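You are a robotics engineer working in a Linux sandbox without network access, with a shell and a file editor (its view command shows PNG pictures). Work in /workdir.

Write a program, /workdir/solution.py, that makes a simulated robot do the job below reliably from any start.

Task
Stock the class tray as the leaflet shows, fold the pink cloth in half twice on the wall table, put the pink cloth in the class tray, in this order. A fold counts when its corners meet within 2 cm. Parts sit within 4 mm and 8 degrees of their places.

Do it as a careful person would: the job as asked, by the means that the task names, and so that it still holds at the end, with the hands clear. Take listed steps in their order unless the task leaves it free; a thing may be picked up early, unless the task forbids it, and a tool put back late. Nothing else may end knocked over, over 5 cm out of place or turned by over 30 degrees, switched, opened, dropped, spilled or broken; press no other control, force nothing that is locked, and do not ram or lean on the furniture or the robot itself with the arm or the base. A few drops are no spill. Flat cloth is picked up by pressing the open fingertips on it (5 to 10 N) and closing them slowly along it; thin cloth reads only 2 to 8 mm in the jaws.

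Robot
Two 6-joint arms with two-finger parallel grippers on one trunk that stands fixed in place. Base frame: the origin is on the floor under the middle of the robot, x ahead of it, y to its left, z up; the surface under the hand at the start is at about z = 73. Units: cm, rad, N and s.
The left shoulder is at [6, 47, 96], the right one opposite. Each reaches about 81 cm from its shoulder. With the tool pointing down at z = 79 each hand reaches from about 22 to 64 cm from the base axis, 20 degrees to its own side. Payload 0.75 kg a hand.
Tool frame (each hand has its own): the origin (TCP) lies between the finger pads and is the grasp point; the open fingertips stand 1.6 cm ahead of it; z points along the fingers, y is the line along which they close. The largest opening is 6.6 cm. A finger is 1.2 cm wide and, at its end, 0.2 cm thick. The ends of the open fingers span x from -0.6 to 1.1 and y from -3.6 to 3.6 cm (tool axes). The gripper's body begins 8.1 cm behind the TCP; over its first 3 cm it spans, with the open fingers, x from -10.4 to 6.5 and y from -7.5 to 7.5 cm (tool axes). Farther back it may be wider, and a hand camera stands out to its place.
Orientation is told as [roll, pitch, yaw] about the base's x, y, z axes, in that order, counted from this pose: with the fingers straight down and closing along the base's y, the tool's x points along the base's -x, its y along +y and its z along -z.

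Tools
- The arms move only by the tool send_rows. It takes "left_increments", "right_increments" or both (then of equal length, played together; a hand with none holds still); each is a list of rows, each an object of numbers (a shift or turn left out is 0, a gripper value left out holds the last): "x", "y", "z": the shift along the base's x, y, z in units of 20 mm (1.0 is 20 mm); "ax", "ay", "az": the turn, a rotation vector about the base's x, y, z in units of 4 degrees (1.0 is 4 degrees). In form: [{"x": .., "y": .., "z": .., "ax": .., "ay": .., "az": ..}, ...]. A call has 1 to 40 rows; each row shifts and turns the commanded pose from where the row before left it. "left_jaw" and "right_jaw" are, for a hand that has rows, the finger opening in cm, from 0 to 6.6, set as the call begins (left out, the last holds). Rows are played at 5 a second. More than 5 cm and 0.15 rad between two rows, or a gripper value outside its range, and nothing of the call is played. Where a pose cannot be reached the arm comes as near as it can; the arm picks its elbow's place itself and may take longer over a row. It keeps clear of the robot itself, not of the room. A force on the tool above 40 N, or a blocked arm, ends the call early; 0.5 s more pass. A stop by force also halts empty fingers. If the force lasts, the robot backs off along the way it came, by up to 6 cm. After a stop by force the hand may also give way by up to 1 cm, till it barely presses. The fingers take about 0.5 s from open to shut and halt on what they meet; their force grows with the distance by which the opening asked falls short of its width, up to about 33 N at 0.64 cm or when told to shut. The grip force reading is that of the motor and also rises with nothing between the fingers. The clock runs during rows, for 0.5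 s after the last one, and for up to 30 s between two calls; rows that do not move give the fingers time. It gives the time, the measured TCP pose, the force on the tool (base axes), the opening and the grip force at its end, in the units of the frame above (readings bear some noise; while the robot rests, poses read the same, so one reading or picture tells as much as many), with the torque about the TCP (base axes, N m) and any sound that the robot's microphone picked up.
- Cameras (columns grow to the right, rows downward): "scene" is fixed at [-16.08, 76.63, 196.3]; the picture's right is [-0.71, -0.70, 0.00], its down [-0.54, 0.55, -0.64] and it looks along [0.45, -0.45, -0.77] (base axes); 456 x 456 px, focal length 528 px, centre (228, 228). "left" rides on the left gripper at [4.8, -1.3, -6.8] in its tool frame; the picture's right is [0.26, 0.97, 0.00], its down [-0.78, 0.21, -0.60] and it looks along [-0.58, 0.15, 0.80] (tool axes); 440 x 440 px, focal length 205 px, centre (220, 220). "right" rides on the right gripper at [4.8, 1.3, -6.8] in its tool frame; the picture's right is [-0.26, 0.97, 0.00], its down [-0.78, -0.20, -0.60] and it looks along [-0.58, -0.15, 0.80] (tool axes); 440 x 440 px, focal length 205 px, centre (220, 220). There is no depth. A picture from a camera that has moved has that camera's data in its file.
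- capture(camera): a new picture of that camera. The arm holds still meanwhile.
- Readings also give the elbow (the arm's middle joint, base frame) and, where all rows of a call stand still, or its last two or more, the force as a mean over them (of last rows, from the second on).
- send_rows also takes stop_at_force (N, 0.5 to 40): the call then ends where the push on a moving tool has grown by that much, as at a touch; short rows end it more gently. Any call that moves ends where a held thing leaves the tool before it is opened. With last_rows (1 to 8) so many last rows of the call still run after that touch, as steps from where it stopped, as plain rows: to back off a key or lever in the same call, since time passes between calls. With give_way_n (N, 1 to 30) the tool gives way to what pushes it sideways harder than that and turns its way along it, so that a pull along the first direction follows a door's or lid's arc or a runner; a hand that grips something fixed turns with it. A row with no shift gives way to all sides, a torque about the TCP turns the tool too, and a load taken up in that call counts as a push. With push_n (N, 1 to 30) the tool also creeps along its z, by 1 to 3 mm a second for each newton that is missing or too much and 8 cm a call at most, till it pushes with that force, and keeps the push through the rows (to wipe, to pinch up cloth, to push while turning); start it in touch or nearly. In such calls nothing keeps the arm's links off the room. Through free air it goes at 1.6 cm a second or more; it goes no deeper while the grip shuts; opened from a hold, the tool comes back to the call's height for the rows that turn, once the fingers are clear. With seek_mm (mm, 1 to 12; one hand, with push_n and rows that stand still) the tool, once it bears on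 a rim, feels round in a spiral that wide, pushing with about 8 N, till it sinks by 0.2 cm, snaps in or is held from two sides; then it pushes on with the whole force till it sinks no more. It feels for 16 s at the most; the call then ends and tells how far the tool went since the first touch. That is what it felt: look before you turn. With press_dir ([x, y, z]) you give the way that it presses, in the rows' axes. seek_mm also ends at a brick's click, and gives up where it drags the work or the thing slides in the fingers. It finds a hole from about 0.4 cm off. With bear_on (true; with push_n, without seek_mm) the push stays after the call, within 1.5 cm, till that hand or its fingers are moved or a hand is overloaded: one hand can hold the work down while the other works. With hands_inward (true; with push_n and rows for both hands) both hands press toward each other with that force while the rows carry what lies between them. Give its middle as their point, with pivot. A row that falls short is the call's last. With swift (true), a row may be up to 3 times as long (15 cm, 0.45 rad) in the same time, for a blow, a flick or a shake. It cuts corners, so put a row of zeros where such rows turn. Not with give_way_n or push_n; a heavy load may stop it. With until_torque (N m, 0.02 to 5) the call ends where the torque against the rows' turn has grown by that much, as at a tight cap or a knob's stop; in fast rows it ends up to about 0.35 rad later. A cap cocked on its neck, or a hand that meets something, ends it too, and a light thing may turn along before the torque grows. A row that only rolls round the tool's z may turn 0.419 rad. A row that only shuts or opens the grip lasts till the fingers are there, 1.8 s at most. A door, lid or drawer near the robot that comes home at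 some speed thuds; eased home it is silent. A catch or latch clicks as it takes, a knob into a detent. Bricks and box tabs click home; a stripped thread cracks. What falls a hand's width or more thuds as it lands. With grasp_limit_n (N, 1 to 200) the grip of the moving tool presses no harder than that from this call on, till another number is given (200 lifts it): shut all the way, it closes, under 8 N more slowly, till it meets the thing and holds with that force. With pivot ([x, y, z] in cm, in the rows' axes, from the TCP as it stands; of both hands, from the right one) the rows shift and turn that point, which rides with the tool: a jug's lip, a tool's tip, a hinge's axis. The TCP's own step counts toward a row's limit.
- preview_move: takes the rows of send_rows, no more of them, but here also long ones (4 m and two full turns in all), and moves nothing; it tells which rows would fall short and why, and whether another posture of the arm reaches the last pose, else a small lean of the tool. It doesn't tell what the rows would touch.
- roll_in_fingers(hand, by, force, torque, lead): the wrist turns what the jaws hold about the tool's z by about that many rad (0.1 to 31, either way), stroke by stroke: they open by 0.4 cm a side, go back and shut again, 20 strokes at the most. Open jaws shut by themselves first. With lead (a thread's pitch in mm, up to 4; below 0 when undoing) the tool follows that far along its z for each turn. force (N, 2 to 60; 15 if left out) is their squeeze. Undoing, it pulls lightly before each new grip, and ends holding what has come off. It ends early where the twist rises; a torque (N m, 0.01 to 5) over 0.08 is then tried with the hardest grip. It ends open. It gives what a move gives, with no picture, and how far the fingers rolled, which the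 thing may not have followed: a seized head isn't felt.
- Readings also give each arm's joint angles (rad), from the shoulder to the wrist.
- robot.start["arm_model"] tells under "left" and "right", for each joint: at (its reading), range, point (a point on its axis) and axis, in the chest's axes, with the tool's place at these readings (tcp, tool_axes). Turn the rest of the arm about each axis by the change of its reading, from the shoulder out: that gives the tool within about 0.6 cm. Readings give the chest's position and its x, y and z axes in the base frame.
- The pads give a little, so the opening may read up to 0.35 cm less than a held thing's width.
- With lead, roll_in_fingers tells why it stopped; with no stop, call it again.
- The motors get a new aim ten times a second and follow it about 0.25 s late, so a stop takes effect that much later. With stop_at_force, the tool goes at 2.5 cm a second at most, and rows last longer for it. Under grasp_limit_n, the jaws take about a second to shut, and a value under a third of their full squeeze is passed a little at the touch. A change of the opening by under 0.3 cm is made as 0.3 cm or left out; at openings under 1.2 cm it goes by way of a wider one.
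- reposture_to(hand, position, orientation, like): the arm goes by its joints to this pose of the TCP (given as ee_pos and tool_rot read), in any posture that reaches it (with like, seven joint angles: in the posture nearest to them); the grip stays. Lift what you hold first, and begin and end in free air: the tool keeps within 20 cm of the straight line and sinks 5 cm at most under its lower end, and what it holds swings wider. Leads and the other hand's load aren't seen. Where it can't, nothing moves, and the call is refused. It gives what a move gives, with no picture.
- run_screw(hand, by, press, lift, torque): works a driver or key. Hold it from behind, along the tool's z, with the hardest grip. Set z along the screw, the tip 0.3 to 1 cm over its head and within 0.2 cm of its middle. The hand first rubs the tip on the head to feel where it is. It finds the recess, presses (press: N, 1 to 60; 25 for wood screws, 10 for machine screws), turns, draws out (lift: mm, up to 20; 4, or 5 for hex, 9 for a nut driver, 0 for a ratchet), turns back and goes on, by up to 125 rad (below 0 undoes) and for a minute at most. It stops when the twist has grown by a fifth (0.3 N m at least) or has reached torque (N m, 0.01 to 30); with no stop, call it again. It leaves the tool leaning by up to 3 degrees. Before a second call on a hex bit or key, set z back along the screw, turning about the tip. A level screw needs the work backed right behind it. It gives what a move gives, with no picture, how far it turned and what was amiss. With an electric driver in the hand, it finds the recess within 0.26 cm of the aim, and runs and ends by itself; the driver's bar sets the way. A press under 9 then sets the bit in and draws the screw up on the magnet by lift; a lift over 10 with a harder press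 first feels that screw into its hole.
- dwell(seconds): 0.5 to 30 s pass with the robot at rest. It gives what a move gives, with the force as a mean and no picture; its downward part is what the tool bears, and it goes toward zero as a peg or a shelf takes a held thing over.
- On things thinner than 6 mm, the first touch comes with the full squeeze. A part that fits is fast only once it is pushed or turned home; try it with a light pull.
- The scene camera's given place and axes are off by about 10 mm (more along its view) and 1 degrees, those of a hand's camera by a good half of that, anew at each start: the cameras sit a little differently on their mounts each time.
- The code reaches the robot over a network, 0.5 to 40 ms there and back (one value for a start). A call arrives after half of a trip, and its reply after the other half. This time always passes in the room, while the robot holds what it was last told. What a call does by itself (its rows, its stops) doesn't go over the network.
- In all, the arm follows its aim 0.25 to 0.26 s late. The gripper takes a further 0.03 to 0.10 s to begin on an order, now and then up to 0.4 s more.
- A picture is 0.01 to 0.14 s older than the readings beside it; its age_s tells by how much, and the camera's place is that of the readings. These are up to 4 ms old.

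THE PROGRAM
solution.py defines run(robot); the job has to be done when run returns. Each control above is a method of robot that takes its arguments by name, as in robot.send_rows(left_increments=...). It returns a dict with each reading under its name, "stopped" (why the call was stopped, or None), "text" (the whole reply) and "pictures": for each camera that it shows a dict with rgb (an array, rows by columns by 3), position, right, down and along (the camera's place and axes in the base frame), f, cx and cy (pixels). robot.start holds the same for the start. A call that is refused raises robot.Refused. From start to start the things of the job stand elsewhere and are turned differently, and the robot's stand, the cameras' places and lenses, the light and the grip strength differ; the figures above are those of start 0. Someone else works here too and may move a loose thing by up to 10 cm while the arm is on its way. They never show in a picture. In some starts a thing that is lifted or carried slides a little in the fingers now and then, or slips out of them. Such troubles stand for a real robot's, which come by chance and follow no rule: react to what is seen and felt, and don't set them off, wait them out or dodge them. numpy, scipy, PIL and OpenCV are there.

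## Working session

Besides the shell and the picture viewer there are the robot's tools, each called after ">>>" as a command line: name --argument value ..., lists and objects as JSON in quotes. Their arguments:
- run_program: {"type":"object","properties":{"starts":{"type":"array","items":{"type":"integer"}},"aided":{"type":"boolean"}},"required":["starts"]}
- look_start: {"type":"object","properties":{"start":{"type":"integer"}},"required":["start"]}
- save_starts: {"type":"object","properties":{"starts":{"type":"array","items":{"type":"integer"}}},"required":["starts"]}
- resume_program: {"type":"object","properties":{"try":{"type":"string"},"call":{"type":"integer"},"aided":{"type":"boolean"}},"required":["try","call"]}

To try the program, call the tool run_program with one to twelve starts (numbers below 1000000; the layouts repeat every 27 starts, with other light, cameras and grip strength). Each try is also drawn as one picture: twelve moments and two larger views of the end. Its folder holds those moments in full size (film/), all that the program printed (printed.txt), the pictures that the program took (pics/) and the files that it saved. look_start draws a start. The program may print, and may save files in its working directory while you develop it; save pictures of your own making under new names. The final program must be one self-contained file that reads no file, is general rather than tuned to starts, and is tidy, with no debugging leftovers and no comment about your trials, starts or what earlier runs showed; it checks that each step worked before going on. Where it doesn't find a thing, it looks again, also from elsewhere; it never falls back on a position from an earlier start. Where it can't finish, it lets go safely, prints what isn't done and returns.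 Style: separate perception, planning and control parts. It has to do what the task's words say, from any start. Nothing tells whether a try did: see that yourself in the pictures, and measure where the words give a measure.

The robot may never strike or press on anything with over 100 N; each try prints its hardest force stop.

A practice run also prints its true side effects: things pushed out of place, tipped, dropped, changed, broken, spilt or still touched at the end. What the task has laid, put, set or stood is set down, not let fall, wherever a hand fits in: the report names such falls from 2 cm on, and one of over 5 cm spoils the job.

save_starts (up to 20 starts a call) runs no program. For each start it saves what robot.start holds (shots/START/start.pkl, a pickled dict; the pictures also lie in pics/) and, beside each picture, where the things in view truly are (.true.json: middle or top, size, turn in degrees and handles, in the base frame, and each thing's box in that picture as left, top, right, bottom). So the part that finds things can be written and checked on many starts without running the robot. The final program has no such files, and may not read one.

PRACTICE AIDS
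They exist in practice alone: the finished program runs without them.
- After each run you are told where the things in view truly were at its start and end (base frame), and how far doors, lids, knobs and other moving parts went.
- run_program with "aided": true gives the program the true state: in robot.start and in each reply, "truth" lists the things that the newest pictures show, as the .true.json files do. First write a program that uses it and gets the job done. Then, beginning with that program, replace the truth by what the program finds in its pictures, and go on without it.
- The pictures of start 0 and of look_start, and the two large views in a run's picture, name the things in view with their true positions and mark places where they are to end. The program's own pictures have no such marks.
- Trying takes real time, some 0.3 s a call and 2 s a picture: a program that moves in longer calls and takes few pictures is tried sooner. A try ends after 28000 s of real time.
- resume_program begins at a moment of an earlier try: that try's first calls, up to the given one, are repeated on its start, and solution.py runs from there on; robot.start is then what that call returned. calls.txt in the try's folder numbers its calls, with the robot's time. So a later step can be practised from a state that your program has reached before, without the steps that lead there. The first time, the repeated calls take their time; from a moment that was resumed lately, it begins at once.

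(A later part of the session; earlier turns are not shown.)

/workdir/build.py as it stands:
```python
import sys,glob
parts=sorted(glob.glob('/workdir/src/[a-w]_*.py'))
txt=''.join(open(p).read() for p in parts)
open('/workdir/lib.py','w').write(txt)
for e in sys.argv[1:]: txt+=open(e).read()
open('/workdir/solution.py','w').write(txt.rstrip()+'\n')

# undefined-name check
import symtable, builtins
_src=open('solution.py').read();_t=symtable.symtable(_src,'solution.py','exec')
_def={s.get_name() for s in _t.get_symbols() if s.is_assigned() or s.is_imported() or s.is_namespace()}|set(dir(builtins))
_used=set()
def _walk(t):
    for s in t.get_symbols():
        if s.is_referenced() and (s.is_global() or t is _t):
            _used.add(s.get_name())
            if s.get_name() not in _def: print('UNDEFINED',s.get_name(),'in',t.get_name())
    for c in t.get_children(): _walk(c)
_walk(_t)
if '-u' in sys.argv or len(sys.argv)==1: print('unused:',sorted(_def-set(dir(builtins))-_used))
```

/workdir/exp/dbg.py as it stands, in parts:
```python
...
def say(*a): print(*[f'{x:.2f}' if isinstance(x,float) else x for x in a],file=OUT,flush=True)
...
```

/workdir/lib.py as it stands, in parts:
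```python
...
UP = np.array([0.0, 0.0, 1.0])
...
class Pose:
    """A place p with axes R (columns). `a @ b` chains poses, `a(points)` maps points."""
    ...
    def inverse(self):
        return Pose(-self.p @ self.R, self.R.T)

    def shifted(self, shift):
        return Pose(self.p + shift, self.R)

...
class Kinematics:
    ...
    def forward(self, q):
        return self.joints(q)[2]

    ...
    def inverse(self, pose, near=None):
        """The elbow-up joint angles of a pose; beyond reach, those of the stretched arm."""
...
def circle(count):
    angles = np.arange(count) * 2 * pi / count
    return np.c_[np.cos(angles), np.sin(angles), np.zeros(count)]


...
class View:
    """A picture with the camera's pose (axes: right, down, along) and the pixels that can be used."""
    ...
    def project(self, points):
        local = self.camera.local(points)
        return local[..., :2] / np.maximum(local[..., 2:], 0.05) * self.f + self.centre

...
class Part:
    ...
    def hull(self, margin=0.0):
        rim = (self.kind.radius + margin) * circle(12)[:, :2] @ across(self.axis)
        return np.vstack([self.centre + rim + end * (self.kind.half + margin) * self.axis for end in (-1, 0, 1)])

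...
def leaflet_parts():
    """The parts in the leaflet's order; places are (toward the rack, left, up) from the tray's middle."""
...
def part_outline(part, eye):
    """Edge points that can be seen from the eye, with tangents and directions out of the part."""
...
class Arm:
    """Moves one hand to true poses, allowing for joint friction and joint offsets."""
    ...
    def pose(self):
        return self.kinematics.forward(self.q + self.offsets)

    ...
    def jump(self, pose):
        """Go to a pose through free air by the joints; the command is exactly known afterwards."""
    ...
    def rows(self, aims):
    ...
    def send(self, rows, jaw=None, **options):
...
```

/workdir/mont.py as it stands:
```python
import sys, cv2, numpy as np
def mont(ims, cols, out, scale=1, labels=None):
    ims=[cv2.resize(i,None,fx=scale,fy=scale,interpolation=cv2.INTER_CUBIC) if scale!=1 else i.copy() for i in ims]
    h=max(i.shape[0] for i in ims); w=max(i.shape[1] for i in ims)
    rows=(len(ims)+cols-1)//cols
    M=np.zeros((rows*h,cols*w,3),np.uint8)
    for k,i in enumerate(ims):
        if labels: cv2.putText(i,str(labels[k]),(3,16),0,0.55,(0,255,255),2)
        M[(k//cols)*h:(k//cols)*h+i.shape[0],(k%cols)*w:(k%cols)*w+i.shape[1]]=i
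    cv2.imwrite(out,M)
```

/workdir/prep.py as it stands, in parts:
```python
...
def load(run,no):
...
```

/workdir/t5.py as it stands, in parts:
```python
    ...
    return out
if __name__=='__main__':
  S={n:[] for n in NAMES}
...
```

```bash
cd /workdir && cat runs/047_start0/out.txt | cut -c1-200; sed -n 84,118p runs/047_start0/calls.txt | cut -c1-220
```

```text
room 63 [ 32.2 -45.   73. ] 0.97 11 [-0.48  0.13 -0.24  1.51  0.58  3.87] [-0.2   0.07 -0.32  0.58  0.72  0.75]
pick left purple pot [57.73 36.19 75.59] cost 0.2 lean 15 az -9 open 4.8
  65 sight [57.74 36.19 75.46] fit 0.69 true-est [-0.04  0.11  0.24] 0
  67 sight [57.78 36.17 75.49] fit 0.75 true-est [-0.08  0.13  0.21] 0
  at [ 0.07 -0.02  0.02]
  width 2.51 33.30
  75 held [39.28 -0.03 77.93] fit 0.74 [-0.13  0.05 -0.03] 1.16 [0.49 0.05 1.65] true-est [-0.18  0.33  0.37] 1
  down [ 0.12 -0.04 -0.09] [ 3.  -2.9  2.7]
pick right purple pot [39.04  0.21 75.01] cost 0.8 lean 30 az 40 open 4.8
  82 sight [39.17  0.54 74.77] fit 0.69 true-est [-0.17 -0.04  0.43] 0
  84 sight [39.24  0.55 74.79] fit 0.77 true-est [-0.24 -0.05  0.41] 0
  at [-0.04  0.06 -0.01]
  width 2.54 32.50
insert purple pot cost 0.8 lean 29 az 30 open 4.8
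  91 held [ 67.54 -28.32  83.91] fit 0.88 [-0.02 -0.04 -0.04] 0.57 [ 0.63 -0.04  1.54] true-est [-0.04 -0.08 -0.01] 2
  miss [ 0.21 -0.25  6.62] tilt [-0.18  0.24] tray 0.82
  96 held [ 67.58 -28.13  79.07] fit 0.82 [ 0.03 -0.03 -0.04] 1.21 [ 0.66 -0.07  1.51] true-est [-0.08 -0.07  0.03] 2
  miss [ 0.14 -0.01  1.82] tilt [-0.91  1.24] tray 0.61
  101 held [ 66.95 -28.36  77.98] fit 0.69 [ 0.38 -0.01 -0.53] 3.58 [ 1.04 -0.08  0.98] true-est [ 0.45  0.26 -0.28] 1
  miss [-0.62 -0.3   0.79] tilt [3.05 0.58] tray 0.68
  105 held [ 68.   -27.83  77.67] fit 0.85 [-0.37  0.02  0.51] 3.50 [ 0.67 -0.06  1.49] true-est [-0.1  -0.07  0.03] 1
  miss [0.61 0.36 0.48] tilt [-3.18 -0.93] tray 0.57
  109 held [ 67.31 -28.16  77.24] fit 0.85 [-0.01 -0.01  0.01] 0.65 [ 0.66 -0.07  1.5 ] true-est [-0.11 -0.04  0.06] 2
  miss [-0.13 -0.06  0.04] tilt [-0.3   0.34] tray 0.68
  113 held [ 67.54 -28.14  77.93] fit 0.77 [ 0.02  0.01 -0.03] 0.90 [ 0.68 -0.07  1.46] true-est [-0.04  0.04 -0.03] 2
  miss [0.02 0.06 0.72] tilt [ 0.72 -0.87] tray 0.67
  entered [ 0.12 -0.02  0.06] [1.7 0.3 4. ]
  home [ 0.15 -0.02  0.24] [-14.5  -3.5   6. ]
  121 seated [ 67.47 -28.16  75.91] fit 0.77 true-est [-0.07 -0.04 -0.01] 0
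pick left green spool [43.74 37.8  74.37] cost 0.9 lean 11 az -25 open 6.6
  123 sight [43.67 37.78 74.62] fit 0.79 true-est [ 0.03  0.12 -0.12] 0
  125 sight [43.63 37.76 74.59] fit 0.76 true-est [ 0.07  0.14 -0.09] 0
  at [-0.08  0.05  0.08]
  width 4.28 32.80
  131 held [39.    0.13 76.6 ] fit 0.74 [-0.   -0.01  0.09] 1.45 [ 0.28 -0.01  1.43] true-est [0.1  0.17 0.1 ] 1
  down [-0.04  0.06 -0.14] [-1.3  3.6  6. ]
pick right green spool [38.86  0.32 73.61] cost 7.2 lean 25 az 51 open 6.6
  138 sight [38.98  0.35 73.92] fit 0.82 true-est [0.02 0.05 0.08] 0
  140 sight [38.99  0.32 73.88] fit 0.78 true-est [0.01 0.08 0.12] 0
  at [0.02 0.11 0.02]
  width 4.43 32.70
insert green spool cost 6.1 lean 26 az 50 open 6.6
  146 held [ 67.32 -22.6   82.36] fit 0.67 [-0.11 -0.01  0.11] 0.66 [ 0.64 -0.01  1.59] true-est [ 0.08 -0.1  -0.06] 0
  miss [ 0.05 -0.12  1.58] tilt [ 0.32 -0.55] tray 0.67
  151 held [ 67.21 -22.44  82.68] fit 0.68 [ 0.03  0.02 -0.05] 0.49 [0.67 0.01 1.54] true-est [ 0.09 -0.06 -0.08] 1
  miss [-0.04  0.02  1.9 ] tilt [ 0.77 -0.11] tray 0.67
  156 held [ 67.5  -22.46  81.66] fit 0.70 [ 0. -0. -0.] 0.14 [0.68 0.01 1.54] true-est [ 0.1  -0.04 -0.16] 1
  miss [0.23 0.04 0.87] tilt [-0.56 -0.3 ] tray 0.67
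  160 held [ 67.48 -22.4   81.65] fit 0.69 [ 0.  0. -0.] 0.08 [0.68 0.01 1.54] true-est [ 0.12 -0.   -0.15] 1
  miss [0.22 0.1  0.88] tilt [-0.73 -0.16] tray 0.67
  164 held [ 67.21 -22.37  81.4 ] fit 0.68 [-0. -0.  0.] 0.07 [0.68 0.   1.54] true-est [ 0.09 -0.03 -0.1 ] 1
  miss [-0.05  0.11  0.59] tilt [ 0.15 -0.11] tray 0.67
  168 held [ 67.1  -22.58  81.15] fit 0.68 [-0.02 -0.    0.04] 0.31 [0.65 0.   1.58] true-est [ 0.1  -0.02 -0.05] 1
  miss [-0.15 -0.1   0.36] tilt [ 0.52 -0.07] tray 0.67
  entered [ 0.19 -0.09  0.37] [-20.8  -5.8   2.4]
STOP 173 stopped in row 3 (right hand): it sank and bears again, or is held from two sides; the commanded pose is now the measured one
  seek [ 0.58  0.23 -0.37] t: 194.1 left_ee_pos: [35.84, 42.13, 98.12] left_tool_rot: [0.026, -0.011, -0.244] left_contact_force: [-1.3, 0.7, -0.5] left_mean force: [2.86, -0.62, -0.97] left_torque: [
  home [0.98 0.32 2.97] [-8.3 -2.6  7.5]
  177 seated [ 67.23 -22.51  74.7 ] fit 0.68 true-est [1.07 0.61 2.2 ] 70
pick left black tube [35.32 34.02 76.26] cost 0.6 lean 10 az -27 open 3.9
  179 sight [35.44 33.97 76.12] fit 0.66 true-est [-0.14  0.23  0.28] 0
  181 sight [35.42 33.98 76.18] fit 0.68 true-est [-0.12  0.22  0.22] 0
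  at [-0.02 -0.    0.15]
  width 1.64 32.60
  191 held [39.16 -0.17 78.95] fit 0.85 [-0.16  0.02 -0.05] 0.51 [0.54 0.02 3.23] true-est [-0.06  0.27  0.35] 1
  down [-0.05 -0.18 -0.38] [ 1.6 -2.8  4.4]
pick right black tube [38.82  0.18 75.89] cost 0.1 lean 25 az 51 open 3.9
  198 sight [38.99  0.43 75.96] fit 0.85 true-est [-0.19 -0.13  0.54] 0
  200 sight [38.95  0.38 76.06] fit 0.82 true-est [-0.15 -0.08  0.44] 0
  at [-0.11  0.05 -0.03]
  width 1.64 32.40
insert black tube cost 0.0 lean 24 az 20 open 3.9
  207 held [ 62.2  -23.17  85.27] fit 0.64 [-0.17 -0.19  0.11] 2.27 [ 1.02 -0.19  3.02] true-est [-0.3  -0.03  0.23] 3
  miss [0.86 0.44 5.71] tilt [0.99 1.82] tray 0.91
  212 held [ 61.25 -23.64  80.93] fit 0.77 [-0.03  0.01  0.07] 2.48 [ 0.99 -0.18  3.09] true-est [-0.35 -0.16  0.27] 2
  miss [-0.05 -0.1   1.37] tilt [0.58 2.75] tray 0.91
  217 held [ 60.85 -23.79  80.16] fit 0.69 [ 0.27  0.07 -0.32] 1.39 [ 1.25 -0.1   2.77] true-est [ 0.05 -0.01  0.04] 3
  miss [-0.44 -0.11  0.61] tilt [0.89 0.76] tray 0.89
  221 held [ 61.79 -23.61  79.94] fit 0.78 [-0.25 -0.06  0.28] 1.58 [ 1.   -0.16  3.06] true-est [-0.39 -0.09  0.16] 4
  miss [0.68 0.17 0.41] tilt [-2.11 -0.72] tray 0.93
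  225 held [ 61.37 -23.63  80.01] fit 0.80 [ 0.    0.   -0.01] 0.08 [ 1.01 -0.16  3.04] true-est [-0.37 -0.17  0.19] 3
  miss [0.11 0.12 0.42] tilt [-0.52 -0.43] tray 0.91
  229 held [ 61.4  -23.61  80.07] fit 0.81 [-0.   -0.    0.01] 0.07 [ 1.   -0.17  3.05] true-est [-0.4  -0.09  0.23] 2
  miss [0.08 0.14 0.5 ] tilt [ 0.08 -0.24] tray 0.91
  entered [0.03 0.41 0.4 ] [-2.7 -0.9  7.8]
STOP 234 stopped in row 3 (right hand): it sank and bears again, or is held from two sides; the commanded pose is now the measured one
  seek [-0.23 -0.09 -1.46] t: 268.0 left_ee_pos: [35.81, 42.26, 97.95] left_tool_rot: [0.028, -0.005, -0.246] left_contact_force: [-0.5, 0.7, -0.3] left_mean force: [2.55, -0.74, -1.01] left_torque: [
  home [0.33 0.1  1.29] [-14.   -5.2   3.2]
  238 seated [ 61.29 -23.74  77.19] fit 0.81 true-est [-0.19  0.14  0.01] 0
pick left pink tube [72.56 33.89 76.33] cost 1.8 lean 41 az -30 open 3.9
  240 sight [72.3  33.95 76.38] fit 0.67 true-est [0.2  0.05 0.02] 0
  242 sight [72.38 33.93 76.33] fit 0.62 true-est [0.12 0.07 0.07] 0
  at [-0.04  0.04 -0.03]
  width 1.64 32.80
  252 held [39.16  0.13 78.96] fit 0.87 [-0.06 -0.05 -0.07] 2.38 [ 1.58 -0.05  2.57] true-est [0.04 0.17 0.14] 2
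  down [ 0.27 -0.28 -0.05] [-4.2  3.5  3.9]
pick right pink tube [39.29 -0.06 76.22] cost 0.1 lean 25 az 58 open 3.9
  259 sight [40.65  1.71 74.77] fit 0.37 true-est [ 1.15  1.99 -0.87] 89
  261 sight [40.7   1.78 74.46] fit 0.37 true-est [ 1.1   1.92 -0.56] 89
  at [-0.    0.01 -0.1 ]
  width 0.00 26.00
TROUBLE pink tube the fingers missed the pink tube
Traceback (most recent call last):
  File "solution.py", line 1658, in run
    try: go(robot)
         ~~^^^^^^^
  File "solution.py", line 1666, in go
    for i in (0,2,7,10): S.stock(P[i])
                         ~~~~~~~^^^^^^
  File "solution.py", line 1502, in stock
    if self.advance(part):
       ~~~~~~~~~~~~^^^^^^
  File "solution.py", line 1514, in advance
    self.insert(self.pick(self.right, found, grasp))
                ~~~~~~~~~^^^^^^^^^^^^^^^^^^^^^^^^^^
  File "solution.py", line 1547, in pick
    raise Trouble(f"the fingers missed the {part}")
<run_path>.Trouble: the fingers missed the pink tube

end 265 314.40 557.53 11.41
84 92.6 s capture
85 93.3 s send_rows
86 94.6 s send_rows
87 95.5 s send_rows
88 97.0 s send_rows
89 98.5 s send_rows
90 102.2 s send_rows
91 102.2 s capture
92 103.8 s send_rows
93 104.7 s send_rows
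94 105.6 s send_rows
95 106.5 s send_rows
96 106.5 s capture
97 107.6 s send_rows
98 108.5 s send_rows
99 109.4 s send_rows
100 110.3 s send_rows
101 110.3 s capture
102 111.3 s send_rows
103 112.3 s send_rows
104 113.2 s send_rows
105 113.2 s capture
106 114.2 s send_rows
107 115.1 s send_rows
108 116.0 s send_rows
109 116.0 s capture
110 117.0 s send_rows
111 117.9 s send_rows
112 118.8 s send_rows
113 118.9 s capture
114 119.8 s send_rows
115 120.8 s send_rows
116 121.7 s send_rows
117 123.2 s send_rows
118 123.9 s send_rows
```

```bash
cd /workdir && cat > exp/j1.py <<'EOF'
def go(robot):
    a=Arm(robot,'right');log=[]
    a.jump(a.pose.shifted(5*UP))
    def rec(tag): log.append((tag,a.aim.copy(),a.q.copy(),a.force.copy(),robot.t))
    rec('jump')
    def st(d,tag,hold=0):
        a.send(a.rows([a.aim+np.radians(d)])+[{}]*hold);rec(tag)
    one=np.array([1,1,-1,1,1,1.])
    for k in range(10): st(0.2*one,'up')
    st(0*one,'rest',10)
    for k in range(14): st(-0.2*one,'dn')
    st(0*one,'rest',10)
    for k in range(14): st(0.2*one,'up')
    for k in range(6): st(0.04*one,'fine')
    for s in (-3,3,-2,2,-1.6,1.6): st(s*one,'big')
    for s in (-3,3):
        a.send(a.rows([a.aim+np.radians(s*one)*k/6 for k in range(1,7)]));rec('slow')
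    pickle.dump(log,open('log.pkl','wb'))
EOF
python build.py exp/dbg.py exp/j1.py
```

```text
(no output)
```

>>> resume_program --try "047_start0" --call 150

```text
start 0: the program ran to its end; ended at 215 s after 55 calls; force stops 0; side effects: class spool0 is still touched; picture: runs/048_start0/film.png
truly, at the start (base frame, cm): class tray middle [53.4, -29.7, 76.4], turned -93.0 degrees; ribbon spool middle [43.7, 37.9, 74.5], turned 152.0 degrees; ribbon spool middle [48.1, 51.1, 74.2], turned -62.0 degrees; ribbon spool middle [45.3, 25.8, 73.9], turned 90.0 degrees; ribbon spool middle [36.4, 48.5, 74.4], turned -161.0 degrees; ribbon spool middle [73.2, 49.2, 73.9], turned -35.0 degrees; stamen tube middle [35.3, 34.2, 76.4], turned -33.0 degrees; stamen tube middle [38.0, 26.5, 73.9], turned 175.0 degrees; stamen tube middle [51.9, 33.8, 77.0], turned -110.0 degrees; stamen tube middle [72.5, 34.0, 76.4], turned -66.0 degrees; tint pot middle [57.7, 36.3, 75.7], turned -70.0 degrees; tint pot middle [59.5, 43.9, 75.7], turned 123.0 degrees; pink cloth middle [49.1, 2.8, 73.1], its own corners [[35.4, 19.5, 73.1], [35.0, -13.7, 73.1], [62.6, -13.5, 73.1], [63.2, 18.7, 73.1]], 98% lying open; wall table top [56.0, 5.0, 73.0], turned -90.0 degrees; class tray top [47.6, -29.4, 73.5], turned -93.0 degrees
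truly, at the end (base frame, cm): class tray middle [53.4, -29.7, 76.4], turned -93.0 degrees; ribbon spool middle [66.1, -19.7, 88.6], turned 132.0 degrees; ribbon spool middle [48.1, 51.1, 74.2], turned -62.0 degrees; ribbon spool middle [45.3, 25.8, 73.9], turned 90.0 degrees; ribbon spool middle [36.4, 48.5, 74.4], turned -161.0 degrees; ribbon spool middle [73.2, 49.2, 73.9], turned -35.0 degrees; stamen tube middle [35.3, 34.2, 76.4], turned -33.0 degrees; stamen tube middle [38.0, 26.5, 73.9], turned 175.0 degrees; stamen tube middle [51.9, 33.8, 77.0], turned -110.0 degrees; stamen tube middle [72.5, 34.0, 76.4], turned -66.0 degrees; tint pot middle [67.4, -28.2, 75.9], turned -116.0 degrees; tint pot middle [59.5, 43.9, 75.7], turned 123.0 degrees; pink cloth middle [49.1, 2.8, 73.1], its own corners [[35.4, 19.7, 73.1], [34.9, -13.7, 73.1], [62.6, -13.4, 73.1], [63.2, 18.7, 73.1]], 98% lying open; wall table top [56.0, 5.0, 73.0], turned -90.0 degrees; class tray top [47.6, -29.5, 73.5], turned -93.0 degrees; leaflet middle [72.6, 7.3, 87.7], turned -88.0 degrees
```

```bash
cd /workdir && cat runs/048_start0/out.txt; python -c "
import pickle,numpy as np
np.set_printoptions(precision=2,suppress=True,linewidth=170)
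L=pickle.load(open('runs/048_start0/log.pkl','rb'));q0=L[0][2]
print(np.degrees(q0))
for t,a,q,f,tt in L: print(f'{t:5s}','q',np.degrees(q-q0),'lag',np.degrees(a-q),f)
"
```

```text
end 55 215.00 86.11 0.53
[ 18.11  58.74  31.27  13.04  69.37 -34.73]
jump  q [0. 0. 0. 0. 0. 0.] lag [-0.05 -3.06 -1.29  0.1   0.58 -0.1 ] [ 1.5  0.6 -5.4]
up    q [ 0.03 -0.19 -0.47  0.04  0.28  0.05] lag [ 0.12 -2.68 -1.02  0.26  0.49  0.05] [-2.3 -1.1 -5.4]
up    q [ 0.24 -0.16 -1.8   0.21  1.1   0.11] lag [ 0.1  -2.51  0.11  0.29 -0.12  0.19] [-9.1 -3.7 -3.8]
up    q [ 0.54 -0.27 -2.74  0.1   1.84  0.75] lag [ 0.   -2.2   0.85  0.59 -0.67 -0.25] [5.3 1.  0.2]
up    q [ 0.54 -0.35 -2.53  0.69  1.73  0.64] lag [ 0.2  -1.92  0.44  0.2  -0.36  0.07] [5.7 1.7 0.1]
up    q [ 0.85  0.03 -2.56  0.7   1.87  0.89] lag [ 0.09 -2.09  0.26  0.4  -0.29  0.02] [-7.7 -2.4 -3.2]
up    q [ 1.12 -0.2  -2.18  0.81  1.79  1.06] lag [ 0.02 -1.66 -0.31  0.49 -0.01  0.04] [-1.5 -0.4 -1.4]
up    q [ 1.2  -0.36 -2.32  1.16  1.83  1.39] lag [ 0.15 -1.31 -0.37  0.33  0.15 -0.09] [-16.7  -6.4  -3.7]
up    q [ 1.36 -0.03 -3.68  1.56  2.93  1.45] lag [ 0.18 -1.43  0.79  0.14 -0.75  0.05] [-18.5  -6.9  -2.6]
up    q [ 1.55  0.03 -4.08  1.68  3.2   1.77] lag [ 0.2  -1.3   0.99  0.21 -0.83 -0.06] [-21.8  -7.7  -1.9]
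up    q [ 1.92  0.01 -3.82  1.6   3.04  2.07] lag [ 0.02 -1.08  0.53  0.5  -0.46 -0.17] [-0.1  0.2  1.5]
rest  q [ 1.96  0.04 -3.83  1.59  3.01  2.21] lag [-0.02 -1.1   0.54  0.5  -0.44 -0.31] [-11.7  -4.3  -0.4]
dn    q [ 1.92  0.22 -4.34  1.73  3.43  2.1 ] lag [-0.17 -1.48  1.24  0.17 -1.05 -0.4 ] [-0.2  0.4  1.8]
dn    q [ 1.71  0.21 -2.34  1.74  2.23  1.55] lag [-0.16 -1.68 -0.55 -0.04 -0.05 -0.05] [15.3  6.5  1.2]
dn    q [ 1.4   0.19 -2.02  1.73  2.07  1.15] lag [-0.05 -1.85 -0.67 -0.23 -0.09  0.15] [ 2.   0.7 -0.5]
dn    q [ 1.2   0.14 -1.15  1.42  1.37  1.09] lag [-0.05 -2.   -1.35 -0.12  0.4   0.01] [-5.5 -1.4 -4.1]
dn    q [ 1.06  0.32 -2.43  1.07  2.09  1.07] lag [-0.11 -2.38  0.14  0.02 -0.52 -0.17] [18.3  5.9  1.5]
dn    q [ 0.8   0.29 -1.98  0.98  1.81  0.56] lag [-0.05 -2.56 -0.12 -0.09 -0.43  0.14] [18.2  7.2  0.3]
dn    q [ 0.64  0.17 -0.56  0.52  0.68  0.49] lag [-0.1  -2.63 -1.33  0.17  0.5   0.01] [17.1  6.2 -2.2]
dn    q [ 0.46  0.15 -1.65  0.48  1.58  0.37] lag [-0.11 -2.82 -0.04  0.01 -0.6  -0.07] [23.   7.5  0.3]
dn    q [ 0.21 -0.17 -0.25  0.49  0.41 -0.2 ] lag [-0.06 -2.69 -1.24 -0.19  0.37  0.3 ] [27.2  9.2  0. ]
dn    q [ 0.11 -0.39  0.11 -0.03  0.19 -0.19] lag [-0.17 -2.67 -1.4   0.13  0.38  0.1 ] [ 0.9  0.1 -5.3]
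dn    q [-0.08 -0.23 -0.7  -0.17  0.56 -0.28] lag [-0.18 -3.03 -0.39  0.07 -0.19 -0.01] [ 6.8  3.  -2.9]
dn    q [-0.42 -0.38 -0.77 -0.07  0.56 -0.57] lag [-0.04 -3.09 -0.12 -0.23 -0.38  0.08] [-3.  -0.4 -5.6]
dn    q [-0.52 -0.58 -0.44 -0.36  0.3  -0.7 ] lag [-0.14 -3.08 -0.26 -0.14 -0.32 -0.  ] [ 0.4  0.9 -4.7]
dn    q [-0.73 -0.7  -0.12 -0.64 -0.03 -0.73] lag [-0.12 -3.16 -0.37 -0.06 -0.19 -0.16] [ 1.6  0.  -5. ]
rest  q [-0.75 -1.02  0.14 -0.72 -0.17 -0.81] lag [-0.1  -2.84 -0.63  0.02 -0.06 -0.08] [ 1.2  0.9 -5.5]
up    q [-0.71 -0.94 -0.07 -0.92 -0.03 -0.69] lag [ 0.06 -2.73 -0.62  0.41  0.   -0.01] [24.1  7.  -0.4]
up    q [-0.6  -0.92  0.06 -0.63 -0.11 -0.6 ] lag [ 0.14 -2.54 -0.95  0.32  0.29  0.1 ] [20.6  5.7 -1.5]
up    q [-0.22 -0.97  0.14 -0.66 -0.14 -0.15] lag [-0.04 -2.29 -1.23  0.56  0.52 -0.15] [ 6.9  2.7 -3.6]
up    q [-0.2  -1.26  0.43  0.05 -0.1  -0.17] lag [ 0.14 -1.81 -1.73  0.04  0.67  0.07] [-6.1 -2.4 -4.7]
up    q [ 0.13 -1.02 -0.42  0.04  0.46  0.21] lag [ 0.02 -1.84 -1.08  0.26  0.32 -0.11] [-7.3 -2.2 -4.5]
up    q [ 0.21 -0.97 -1.39  0.45  0.97  0.3 ] lag [ 0.14 -1.7  -0.3   0.05  0.    0.  ] [-6.2 -2.2 -2.7]
up    q [ 0.4  -1.04 -0.59  0.5   0.54  0.29] lag [ 0.15 -1.42 -1.31  0.2   0.64  0.21] [11.4  3.1  1.2]
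up    q [ 0.73 -1.12 -0.56  0.48  0.64  0.6 ] lag [ 0.02 -1.15 -1.54  0.41  0.73  0.1 ] [-11.9  -5.   -3.3]
up    q [ 0.77 -1.06 -1.98  0.78  1.82  0.8 ] lag [ 0.18 -1.01 -0.31  0.31 -0.25  0.11] [-16.9  -5.4  -3.1]
up    q [ 1.   -1.13 -1.59  0.97  1.61  0.87] lag [ 0.14 -0.74 -0.91  0.32  0.17  0.23] [9.  3.4 3.3]
up    q [ 1.19 -1.18 -1.1   1.33  1.25  1.13] lag [ 0.15 -0.48 -1.59  0.17  0.73  0.17] [-6.  -2.5 -0.5]
up    q [ 1.52 -0.93 -2.07  1.23  1.85  1.74] lag [ 0.02 -0.54 -0.82  0.47  0.32 -0.23] [-19.1  -7.3  -2.1]
up    q [ 1.55 -0.36 -2.34  1.58  2.38  1.64] lag [ 0.19 -0.9  -0.75  0.31 -0.01  0.06] [8.3 3.3 4.7]
up    q [ 1.74 -0.24 -2.22  1.87  2.36  1.77] lag [ 0.2  -0.83 -1.07  0.23  0.22  0.13] [9.7 3.4 3.2]
fine  q [ 1.86 -0.23 -2.09  1.84  2.21  1.96] lag [ 0.12 -0.79 -1.24  0.29  0.41 -0.02] [-10.9  -4.3  -1.9]
fine  q [ 1.94 -0.23 -2.11  1.86  2.23  1.92] lag [ 0.09 -0.75 -1.26  0.32  0.42  0.06] [3.9 1.4 1.7]
fine  q [ 1.95 -0.21 -2.13  1.85  2.23  1.93] lag [ 0.12 -0.73 -1.28  0.36  0.46  0.09] [2.7 0.5 1.8]
fine  q [ 1.96 -0.25 -2.04  1.85  2.17  1.93] lag [ 0.15 -0.65 -1.42  0.4   0.56  0.14] [2.  1.  1.9]
fine  q [ 2.08 -0.16 -2.21  1.87  2.33  2.05] lag [ 0.07 -0.71 -1.28  0.42  0.44  0.05] [8.5 2.  3.7]
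fine  q [ 2.08 -0.35 -1.81  2.17  2.17  2.01] lag [ 0.11 -0.47 -1.72  0.17  0.65  0.14] [-17.   -5.3  -3. ]
big   q [-0.69 -0.57 -0.35 -0.72  0.23 -0.65] lag [-0.12 -3.26 -0.18  0.06 -0.41 -0.2 ] [21.8  6.8 -1. ]
big   q [ 2.16 -0.62 -1.4   1.84  2.03  1.8 ] lag [ 0.02 -0.2  -2.14  0.5   0.78  0.35] [-16.9  -5.7  -3.3]
big   q [ 0.18 -0.54 -1.29  0.5   1.37  0.39] lag [ 0.01 -2.28 -0.24 -0.16 -0.56 -0.25] [14.7  5.8  0.5]
big   q [ 1.88 -0.45 -1.34  2.4   1.68  1.29] lag [ 0.3  -0.37 -2.19 -0.06  1.14  0.85] [10.1  3.5  1.5]
big   q [ 0.52 -0.58 -1.55  0.84  1.69  0.55] lag [ 0.07 -1.84 -0.39 -0.11 -0.47 -0.01] [-9.5 -2.8 -1.7]
big   q [ 2.   -0.44 -1.6   1.97  2.07  1.77] lag [ 0.18 -0.38 -1.94  0.37  0.75  0.38] [-16.6  -6.7  -2.6]
slow  q [-0.71 -1.46  1.49 -0.63 -0.89 -0.88] lag [-0.11 -2.36 -2.02 -0.03  0.71  0.03] [26.8  8.9 -0.5]
slow  q [ 2.04  0.29 -4.08  1.75  3.32  2.03] lag [ 0.14 -1.11  0.55  0.58 -0.5   0.11] [-20.8  -8.2  -1.7]
```

```bash
cd /workdir && cat > exp/j1.py <<'EOF'
def go(robot):
    a=Arm(robot,'right');log=[]
    p0=a.pose
    def rec(tag): log.append((tag,a.aim.copy(),a.q.copy(),np.array(a.reply['right_joint angles'])[[0,1,3,4,5,6]],a.force.copy(),a.read.p.copy()))
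    def st(d,tag,hold=0):
        a.send(a.rows([a.aim+np.radians(d)])+[{}]*hold);rec(tag)
    a.jump(p0.shifted(5*UP));rec('jump')
    for k in range(8): st([0.2,0,0,0,0,0],'waist')
    for k in range(8): st([0,0,0.3,0,0,0],'elbow')
    for k in range(8): st([0,0,0,0,0.3,0],'wrist')
    for k in range(8):
        a.send([{'z':-0.1}]);a.aim=a.kinematics.inverse(a.kinematics.forward(a.aim).shifted(-0.2*UP),a.aim);rec('down')
    a.jump(Pose([55,-30,88],p0.R));rec('jump')
    one=np.array([1,1,-1,1,1,1.])
    for k in range(10): st(0.2*one,'up')
    for k in range(10): st(-0.2*one,'dn')
    pickle.dump(log,open('log.pkl','wb'))
    say(a.reply['text'])
EOF
python build.py exp/dbg.py exp/j1.py
```

```text
(no output)
```

>>> resume_program --try "047_start0" --call 150

```text
start 0: the program ran to its end; ended at 207 s after 54 calls; force stops 0; side effects: class spool0 is still touched; picture: runs/049_start0/film.png
truly, at the start (base frame, cm): class tray middle [53.4, -29.7, 76.4], turned -93.0 degrees; ribbon spool middle [43.7, 37.9, 74.5], turned 152.0 degrees; ribbon spool middle [48.1, 51.1, 74.2], turned -62.0 degrees; ribbon spool middle [45.3, 25.8, 73.9], turned 90.0 degrees; ribbon spool middle [36.4, 48.5, 74.4], turned -161.0 degrees; ribbon spool middle [73.2, 49.2, 73.9], turned -35.0 degrees; stamen tube middle [35.3, 34.2, 76.4], turned -33.0 degrees; stamen tube middle [38.0, 26.5, 73.9], turned 175.0 degrees; stamen tube middle [51.9, 33.8, 77.0], turned -110.0 degrees; stamen tube middle [72.5, 34.0, 76.4], turned -66.0 degrees; tint pot middle [57.7, 36.3, 75.7], turned -70.0 degrees; tint pot middle [59.5, 43.9, 75.7], turned 123.0 degrees; pink cloth middle [49.1, 2.8, 73.1], its own corners [[35.4, 19.5, 73.1], [35.0,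 -13.7, 73.1], [62.6, -13.5, 73.1], [63.2, 18.7, 73.1]], 98% lying open; wall table top [56.0, 5.0, 73.0], turned -90.0 degrees; class tray top [47.6, -29.4, 73.5], turned -93.0 degrees
truly, at the end (base frame, cm): class tray middle [53.4, -29.7, 76.4], turned -93.0 degrees; ribbon spool middle [54.9, -30.0, 85.8], turned 131.0 degrees; ribbon spool middle [48.1, 51.1, 74.2], turned -62.0 degrees; ribbon spool middle [45.3, 25.8, 73.9], turned 90.0 degrees; ribbon spool middle [36.4, 48.5, 74.4], turned -161.0 degrees; ribbon spool middle [73.2, 49.2, 73.9], turned -35.0 degrees; stamen tube middle [35.3, 34.2, 76.4], turned -33.0 degrees; stamen tube middle [38.0, 26.5, 73.9], turned 175.0 degrees; stamen tube middle [51.9, 33.8, 77.0], turned -110.0 degrees; stamen tube middle [72.5, 34.0, 76.4], turned -66.0 degrees; tint pot middle [67.4, -28.2, 75.9], turned -116.0 degrees; tint pot middle [59.5, 43.9, 75.7], turned 123.0 degrees; pink cloth middle [49.1, 2.8, 73.1], its own corners [[35.4, 19.7, 73.1], [34.9, -13.7, 73.1], [62.6, -13.4, 73.1], [63.2, 18.7, 73.1]], 98% lying open; wall table top [56.0, 5.0, 73.0], turned -90.0 degrees; class tray top [47.6, -29.5, 73.5], turned -93.0 degrees; parts board middle [52.2, 39.5, 74.1], turned -90.0 degrees
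```

```bash
cd /workdir && cat runs/049_start0/out.txt; python -c "
import pickle,numpy as np
np.set_printoptions(precision=2,suppress=True,linewidth=170)
L=pickle.load(open('runs/049_start0/log.pkl','rb'))
for t,a,q,r,f,p in L:
    if t=='jump': q0=q;r0=r;a0=a;print(np.degrees(q0),np.degrees(r0))
    print(f'{t:5s}','raw',np.degrees(r-r0),'ik-raw',np.degrees(q-r)[[1,2,4]],'lag',np.degrees(a-r),p)
"
```

```text
t: 207.5
left_ee_pos: [35.8, 42.12, 98.17]
left_tool_rot: [0.026, -0.012, -0.244]
left_contact_force: [2.1, -0.5, -0.5]
left_torque: [0.02, -0.01, -0.04]
left_width: 6.6
left_gripper_force: 0.0
left_joint angles: [0.178, -0.159, 0.0, 2.014, -0.026, 1.272, -0.059]
left_elbow: [7.1, 46.81, 126.6]
right_ee_pos: [54.89, -29.98, 87.56]
right_tool_rot: [-0.01, -0.428, 0.894]
right_contact_force: [12.9, 3.2, -2.4]
right_torque: [0.03, 0.27, 0.05]
right_width: 4.43
right_gripper_force: 33.3
right_joint angles: [0.241, 0.457, 0.0, 1.62, 0.368, 0.745, -0.883]
right_elbow: [24.12, -42.61, 120.28]
right joints allow a turn about the tool's z of: [3.84, -2.094]
chest position: [-0.01, -0.01, 96.0]
chest axes: [[1.0, 0.0, 0.0], [0.0, 1.0, 0.0], [0.0, 0.0, 1.0]]
end 54 207.50 80.78 0.35
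[ 18.11  58.74  31.27  13.04  69.37 -34.73] [ 18.11  58.79  31.23  13.12  69.5  -34.78]
jump  raw [0. 0. 0. 0. 0. 0.] ik-raw [-0.04  0.04 -0.13] lag [-0.05 -3.11 -1.25  0.02  0.44 -0.05] [ 67.2  -22.55  88.26]
waist raw [ 0.   -0.06 -1.32  0.    0.8   0.  ] ik-raw [-0.18  0.41 -0.3 ] lag [ 0.15 -3.05  0.07  0.02 -0.36 -0.05] [ 67.3  -22.49  89.02]
waist raw [ 0.11 -0.06 -1.43  0.    0.8   0.  ] ik-raw [-0.15  0.19 -0.18] lag [ 0.23 -3.05  0.18  0.02 -0.36 -0.05] [ 67.32 -22.37  89.2 ]
waist raw [ 0.4  -0.06 -1.6   0.    0.92  0.06] ik-raw [-0.11  0.07 -0.15] lag [ 0.15 -3.05  0.35  0.02 -0.47 -0.11] [ 67.19 -21.96  89.32]
waist raw [ 0.57 -0.17 -2.01 -0.23  1.2   0.17] ik-raw [-0.06  0.2  -0.15] lag [ 0.18 -2.93  0.75  0.24 -0.76 -0.22] [ 67.13 -21.83  89.52]
waist raw [ 0.92 -0.06 -2.12 -0.34  1.32  0.17] ik-raw [-0.07 -0.02 -0.04] lag [ 0.03 -3.05  0.87  0.36 -0.87 -0.22] [ 67.05 -21.6   89.59]
waist raw [ 1.09 -0.17 -2.12 -0.4   1.32  0.29] ik-raw [ 0.02  0.03 -0.11] lag [ 0.06 -2.93  0.87  0.42 -0.87 -0.34] [ 66.96 -21.36  89.58]
waist raw [ 1.09 -0.06 -1.2  -0.11  0.69  0.  ] ik-raw [-0.21  0.24 -0.2 ] lag [ 0.26 -3.05 -0.05  0.13 -0.24 -0.05] [ 66.83 -21.27  89.1 ]
waist raw [ 1.38 -0.17 -1.03 -0.11  0.57  0.  ] ik-raw [ 0.02  0.1  -0.11] lag [ 0.17 -2.93 -0.22  0.13 -0.13 -0.05] [ 66.7  -21.01  88.95]
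elbow raw [ 1.38 -0.4   0.06  0.    0.   -0.11] ik-raw [-0.16  0.34 -0.25] lag [ 0.17 -2.7  -1.01  0.02  0.44  0.06] [ 66.58 -21.06  88.65]
elbow raw [ 1.38 -0.4   0.    0.    0.17 -0.23] ik-raw [-0.07  0.13 -0.07] lag [ 0.17 -2.7  -0.65  0.02  0.27  0.18] [ 66.53 -21.05  88.68]
elbow raw [ 1.38 -0.46 -1.03  0.    0.97  0.06] ik-raw [-0.08  0.1  -0.01] lag [ 0.17 -2.65  0.68  0.02 -0.53 -0.11] [ 66.58 -21.03  89.33]
elbow raw [ 1.38 -0.46  1.38  0.   -0.11  0.  ] ik-raw [-0.14  0.15 -0.11] lag [ 0.17 -2.65 -1.43  0.02  0.56 -0.05] [ 66.23 -21.17  87.96]
elbow raw [ 1.38 -0.46  1.49  0.    0.17 -0.23] ik-raw [-0.12  0.16 -0.14] lag [ 0.17 -2.65 -1.24  0.02  0.27  0.18] [ 66.1  -21.19  87.83]
elbow raw [ 1.38 -0.57  1.78 -0.11  0.11 -0.23] ik-raw [ 0.02 -0.07  0.03] lag [ 0.17 -2.53 -1.23  0.13  0.33  0.18] [ 66.06 -21.25  87.74]
elbow raw [ 1.38 -0.69  2.29  0.   -0.11 -0.23] ik-raw [-0.05  0.1  -0.07] lag [ 0.17 -2.42 -1.44  0.02  0.56  0.18] [ 65.96 -21.26  87.56]
elbow raw [ 1.38 -0.69  2.75  0.06 -0.29 -0.23] ik-raw [-0.06  0.17 -0.15] lag [ 0.17 -2.42 -1.6  -0.04  0.73  0.18] [ 65.86 -21.25  87.27]
wrist raw [ 1.38 -0.8   2.75  0.06  0.11 -0.4 ] ik-raw [ 0.1  -0.15  0.1 ] lag [ 0.17 -2.3  -1.6  -0.04  0.63  0.35] [ 65.75 -21.28  87.35]
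wrist raw [ 1.38 -0.97  3.55  0.   -0.29 -0.4 ] ik-raw [-0.01  0.08 -0.14] lag [ 0.17 -2.13 -2.4   0.02  1.33  0.35] [ 65.67 -21.36  87.07]
wrist raw [ 1.38 -0.97  3.55  0.   -0.17 -0.4 ] ik-raw [-0.14  0.29 -0.27] lag [ 0.17 -2.13 -2.4   0.02  1.52  0.35] [ 65.62 -21.36  87.09]
wrist raw [ 1.38 -1.09  2.35  0.    1.2  -0.11] ik-raw [-0.09  0.24 -0.23] lag [ 0.17 -2.02 -1.2   0.02  0.44  0.06] [ 65.57 -21.31  87.81]
wrist raw [ 1.38 -1.09  2.69  0.    1.2  -0.23] ik-raw [ 0.09 -0.18  0.05] lag [ 0.17 -2.02 -1.54  0.02  0.74  0.18] [ 65.49 -21.36  87.63]
wrist raw [ 1.38 -1.09  1.95  0.06  1.89 -0.4 ] ik-raw [-0.14  0.34 -0.25] lag [ 0.17 -2.02 -0.8  -0.04  0.35  0.35] [ 65.46 -21.33  88.  ]
wrist raw [ 1.38 -1.09  1.95  0.    2.12 -0.34] ik-raw [-0.14  0.23 -0.2 ] lag [ 0.17 -2.02 -0.8   0.02  0.42  0.29] [ 65.41 -21.37  88.02]
wrist raw [ 1.38 -1.09  2.58 -0.11  2.12 -0.34] ik-raw [-0.03  0.06 -0.11] lag [ 0.17 -2.02 -1.43  0.13  0.72  0.29] [ 65.23 -21.46  87.6 ]
down  raw [ 1.38 -1.09  2.58 -0.11  2.12 -0.34] ik-raw [-0.04  0.03 -0.08] lag [ 0.17 -2.05 -0.99  0.16  0.32  0.19] [ 65.23 -21.46  87.62]
down  raw [ 1.38 -1.09  2.58 -0.11  2.12 -0.34] ik-raw [-0.02 -0.03 -0.03] lag [ 0.17 -2.07 -0.56  0.19 -0.07  0.1 ] [ 65.23 -21.45  87.64]
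down  raw [ 1.38 -1.09  3.55 -0.11  1.32 -0.34] ik-raw [-0.06  0.13 -0.12] lag [ 0.17 -2.09 -1.12  0.22  0.35  0.  ] [ 65.15 -21.49  87.06]
down  raw [ 1.38 -1.09  4.18 -0.11  0.8  -0.4 ] ik-raw [-0.07  0.06 -0.06] lag [ 0.17 -2.1  -1.35  0.25  0.48 -0.04] [ 65.12 -21.53  86.76]
down  raw [ 1.38 -1.2   4.18 -0.11  0.8  -0.4 ] ik-raw [ 0.05  0.05 -0.05] lag [ 0.17 -1.98 -0.96  0.28  0.11 -0.13] [ 65.12 -21.53  86.77]
down  raw [ 1.49 -1.2   4.18 -0.11  0.52 -0.52] ik-raw [ 0.15 -0.14  0.11] lag [ 0.06 -1.98 -0.59  0.31  0.03 -0.11] [ 65.2  -21.48  86.78]
down  raw [ 1.49 -1.2   4.58 -0.11  0.29 -0.52] ik-raw [ 0.04 -0.09  0.01] lag [ 0.06 -1.97 -0.63  0.35 -0.11 -0.2 ] [ 65.17 -21.49  86.66]
down  raw [ 1.49 -1.2   4.87 -0.11 -0.17 -0.63] ik-raw [ 0.07 -0.03 -0.06] lag [ 0.06 -1.96 -0.56  0.38 -0.01 -0.18] [ 65.22 -21.49  86.46]
[ 13.77  26.45  92.93  21.21  42.24 -50.64] [ 13.81  26.41  92.88  21.2   42.28 -50.59]
jump  raw [0. 0. 0. 0. 0. 0.] ik-raw [ 0.04  0.05 -0.04] lag [-0.21 -2.65  0.11  0.26 -0.21 -0.22] [ 54.94 -30.01  87.33]
up    raw [ 0.   -0.11  0.23  0.4  -0.06 -0.23] ik-raw [ 0.06  0.03 -0.12] lag [-0.01 -2.34 -0.32  0.06  0.05  0.21] [ 54.89 -29.96  87.34]
up    raw [ 0.11 -0.11  0.23  0.29  0.11  0.17] ik-raw [ 0.01  0.06 -0.07] lag [ 0.07 -2.14 -0.52  0.37  0.08  0.01] [ 54.76 -29.85  87.34]
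up    raw [ 0.29 -0.11  0.23  0.52  0.23  0.29] ik-raw [-0.03  0.06 -0.17] lag [ 0.1  -1.94 -0.72  0.34  0.16  0.09] [ 54.7  -29.62  87.4 ]
up    raw [ 0.52 -0.11  0.11  1.09  0.34  0.52] ik-raw [-0.01  0.06 -0.07] lag [ 0.07 -1.74 -0.81 -0.03  0.25  0.06] [ 54.62 -29.32  87.46]
up    raw [ 0.69 -0.11  0.11  1.2   0.34  0.4 ] ik-raw [-0.04  0.08 -0.06] lag [ 0.1  -1.54 -1.01  0.06  0.45  0.38] [ 54.56 -29.15  87.49]
up    raw [ 0.8  -0.11 -0.29  1.49  0.52  0.52] ik-raw [ 0.01  0.04 -0.01] lag [ 0.19 -1.34 -0.8  -0.03  0.47  0.46] [ 54.68 -28.93  87.7 ]
up    raw [ 0.97 -0.11 -0.46  1.38  0.8   0.8 ] ik-raw [-0.01 -0.04 -0.02] lag [ 0.21 -1.14 -0.83  0.28  0.39  0.38] [ 54.66 -28.7   87.84]
up    raw [ 1.09 -0.11 -0.46  1.89  1.03  0.8 ] ik-raw [-0.05  0.02 -0.23] lag [ 0.3  -0.94 -1.03 -0.03  0.36  0.58] [ 54.57 -28.48  87.87]
up    raw [ 1.38 -0.11 -0.86  1.89  1.49  1.2 ] ik-raw [ 0.01  0.01 -0.02] lag [ 0.21 -0.74 -0.83  0.17  0.1   0.37] [ 54.48 -28.19  88.  ]
up    raw [ 1.78 -0.11 -0.97  1.89  1.49  1.72] ik-raw [-0.01 -0.06  0.12] lag [ 0.01 -0.54 -0.92  0.37  0.3   0.06] [ 54.41 -27.87  88.1 ]
dn    raw [ 1.78 -0.11 -0.97  1.89  1.49  1.72] ik-raw [-0.   -0.09  0.15] lag [-0.19 -0.74 -0.72  0.17  0.1  -0.14] [ 54.42 -27.87  88.11]
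dn    raw [ 1.38 -0.11 -0.97  2.01  1.49  1.09] ik-raw [-0.03  0.04 -0.12] lag [ 0.01 -0.94 -0.52 -0.15 -0.1   0.29] [ 54.54 -28.13  88.09]
dn    raw [ 1.2  -0.11 -0.97  2.01  1.43  0.69] ik-raw [-0.01  0.06 -0.08] lag [-0.01 -1.14 -0.32 -0.35 -0.24  0.49] [ 54.62 -28.32  88.08]
dn    raw [ 1.09 -0.11 -0.86  1.49  1.2   0.8 ] ik-raw [-0.05  0.09 -0.17] lag [-0.1  -1.34 -0.23 -0.03 -0.21  0.18] [ 54.7  -28.59  88.  ]
dn    raw [ 0.97 -0.11 -0.86  1.32  1.09  0.69] ik-raw [-0.04  0.11 -0.09] lag [-0.19 -1.54 -0.03 -0.06 -0.3   0.09] [ 54.74 -28.72  87.98]
dn    raw [ 0.92 -0.11 -0.46  0.92  0.92  0.57] ik-raw [-0.04 -0.01 -0.11] lag [-0.33 -1.74 -0.23  0.14 -0.33  0.01] [ 54.68 -28.94  87.79]
dn    raw [ 0.57 -0.11 -0.17  0.8   0.63  0.52] ik-raw [-0.04  0.02 -0.11] lag [-0.18 -1.94 -0.32  0.06 -0.24 -0.14] [ 54.7  -29.26  87.63]
dn    raw [ 0.29 -0.23 -0.17  0.69  0.63  0.17] ik-raw [ 0.08 -0.02 -0.03] lag [-0.1  -2.02 -0.12 -0.03 -0.44  0.01] [ 54.79 -29.55  87.63]
dn    raw [ 0.   -0.23 -0.17  0.57  0.63  0.  ] ik-raw [ 0.04  0.02 -0.09] lag [-0.01 -2.22  0.08 -0.11 -0.64 -0.02] [ 54.87 -29.79  87.64]
dn    raw [ 0.   -0.23 -0.06 -0.11  0.4   0.  ] ik-raw [ 0.04 -0.03  0.03] lag [-0.21 -2.42  0.17  0.37 -0.61 -0.22] [ 54.89 -29.98  87.56]
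```

```bash
cd /workdir && cat > vz.py <<'EOF'
import sys,pickle,cv2,numpy as np
from lib import *
from mont import mont
def load(run,n):
    d=pickle.load(open(f'runs/{run}/v{int(n):04d}.pkl','rb'))
    v=View.__new__(View);v.rgb=d['rgb'].astype(np.float32);v.camera=Pose(*d['cam']);v.tool=Pose(*d['tool']);v.free=d['free'];v.f=d['f'];v.centre=np.array([219.5,219.5])
    c,ce,ax=d['part'];p=replace([p for p in leaflet_parts() if p.colour==c][0],centre=ce,axis=ax)
    return v,p,d['tag']
def crop(v,p,size=500,draw=True,margin=0.6):
    u=v.project(p.hull(margin));lo,hi=u.min(0),u.max(0);c=(lo+hi)/2;h=(hi-lo).max()/2;s=size/2/h
    M=np.array([[-s,0,size/2+s*c[0]],[0,-s,size/2+s*c[1]]])
    im=cv2.warpAffine(np.clip(v.rgb,0,255)[...,::-1].astype(np.uint8),M,(size,size),flags=cv2.INTER_CUBIC)
    if draw:
        for q in v.project(part_outline(p,v.camera.p)[0]):
            cv2.circle(im,tuple(np.round((M@np.r_[q,1])*4).astype(int).tolist()),5,(0,255,0),-1,cv2.LINE_AA,2)
    return im
if __name__=='__main__':
    ims=[];L=[]
    for a in sys.argv[3:]:
        r,n=a.split(':');v,p,t=load(r,n);ims.append(crop(v,p,int(sys.argv[2])));L.append(a)
    mont(ims,int(sys.argv[1]),'v/m.png',1,L)
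EOF
python vz.py 3 520 047_start0:75 047_start0:109 047_start0:168 047_start0:191 047_start0:229 047_start0:252; python -c "
import json;[print(t) for t in json.load(open('shots/0/pics/000_scene.true.json'))[:14] if t['name'] in('ribbon spool','stamen tube','tint pot')][:0]" | cut -c1-300 | sed -n '1p;6p;10p'
```

```text
Traceback (most recent call last):
  File "<string>", line 2, in <module>
    import json;[print(t) for t in json.load(open('shots/0/pics/000_scene.true.json'))[:14] if t['name'] in('ribbon spool','stamen tube','tint pot')][:0]
                                   ~~~~~~~~~~~~~~~~~~~~~~~~~~~~~~~~~~~~~~~~~~~~~~~~~~~^^^^^
KeyError: slice(None, 14, None)
```

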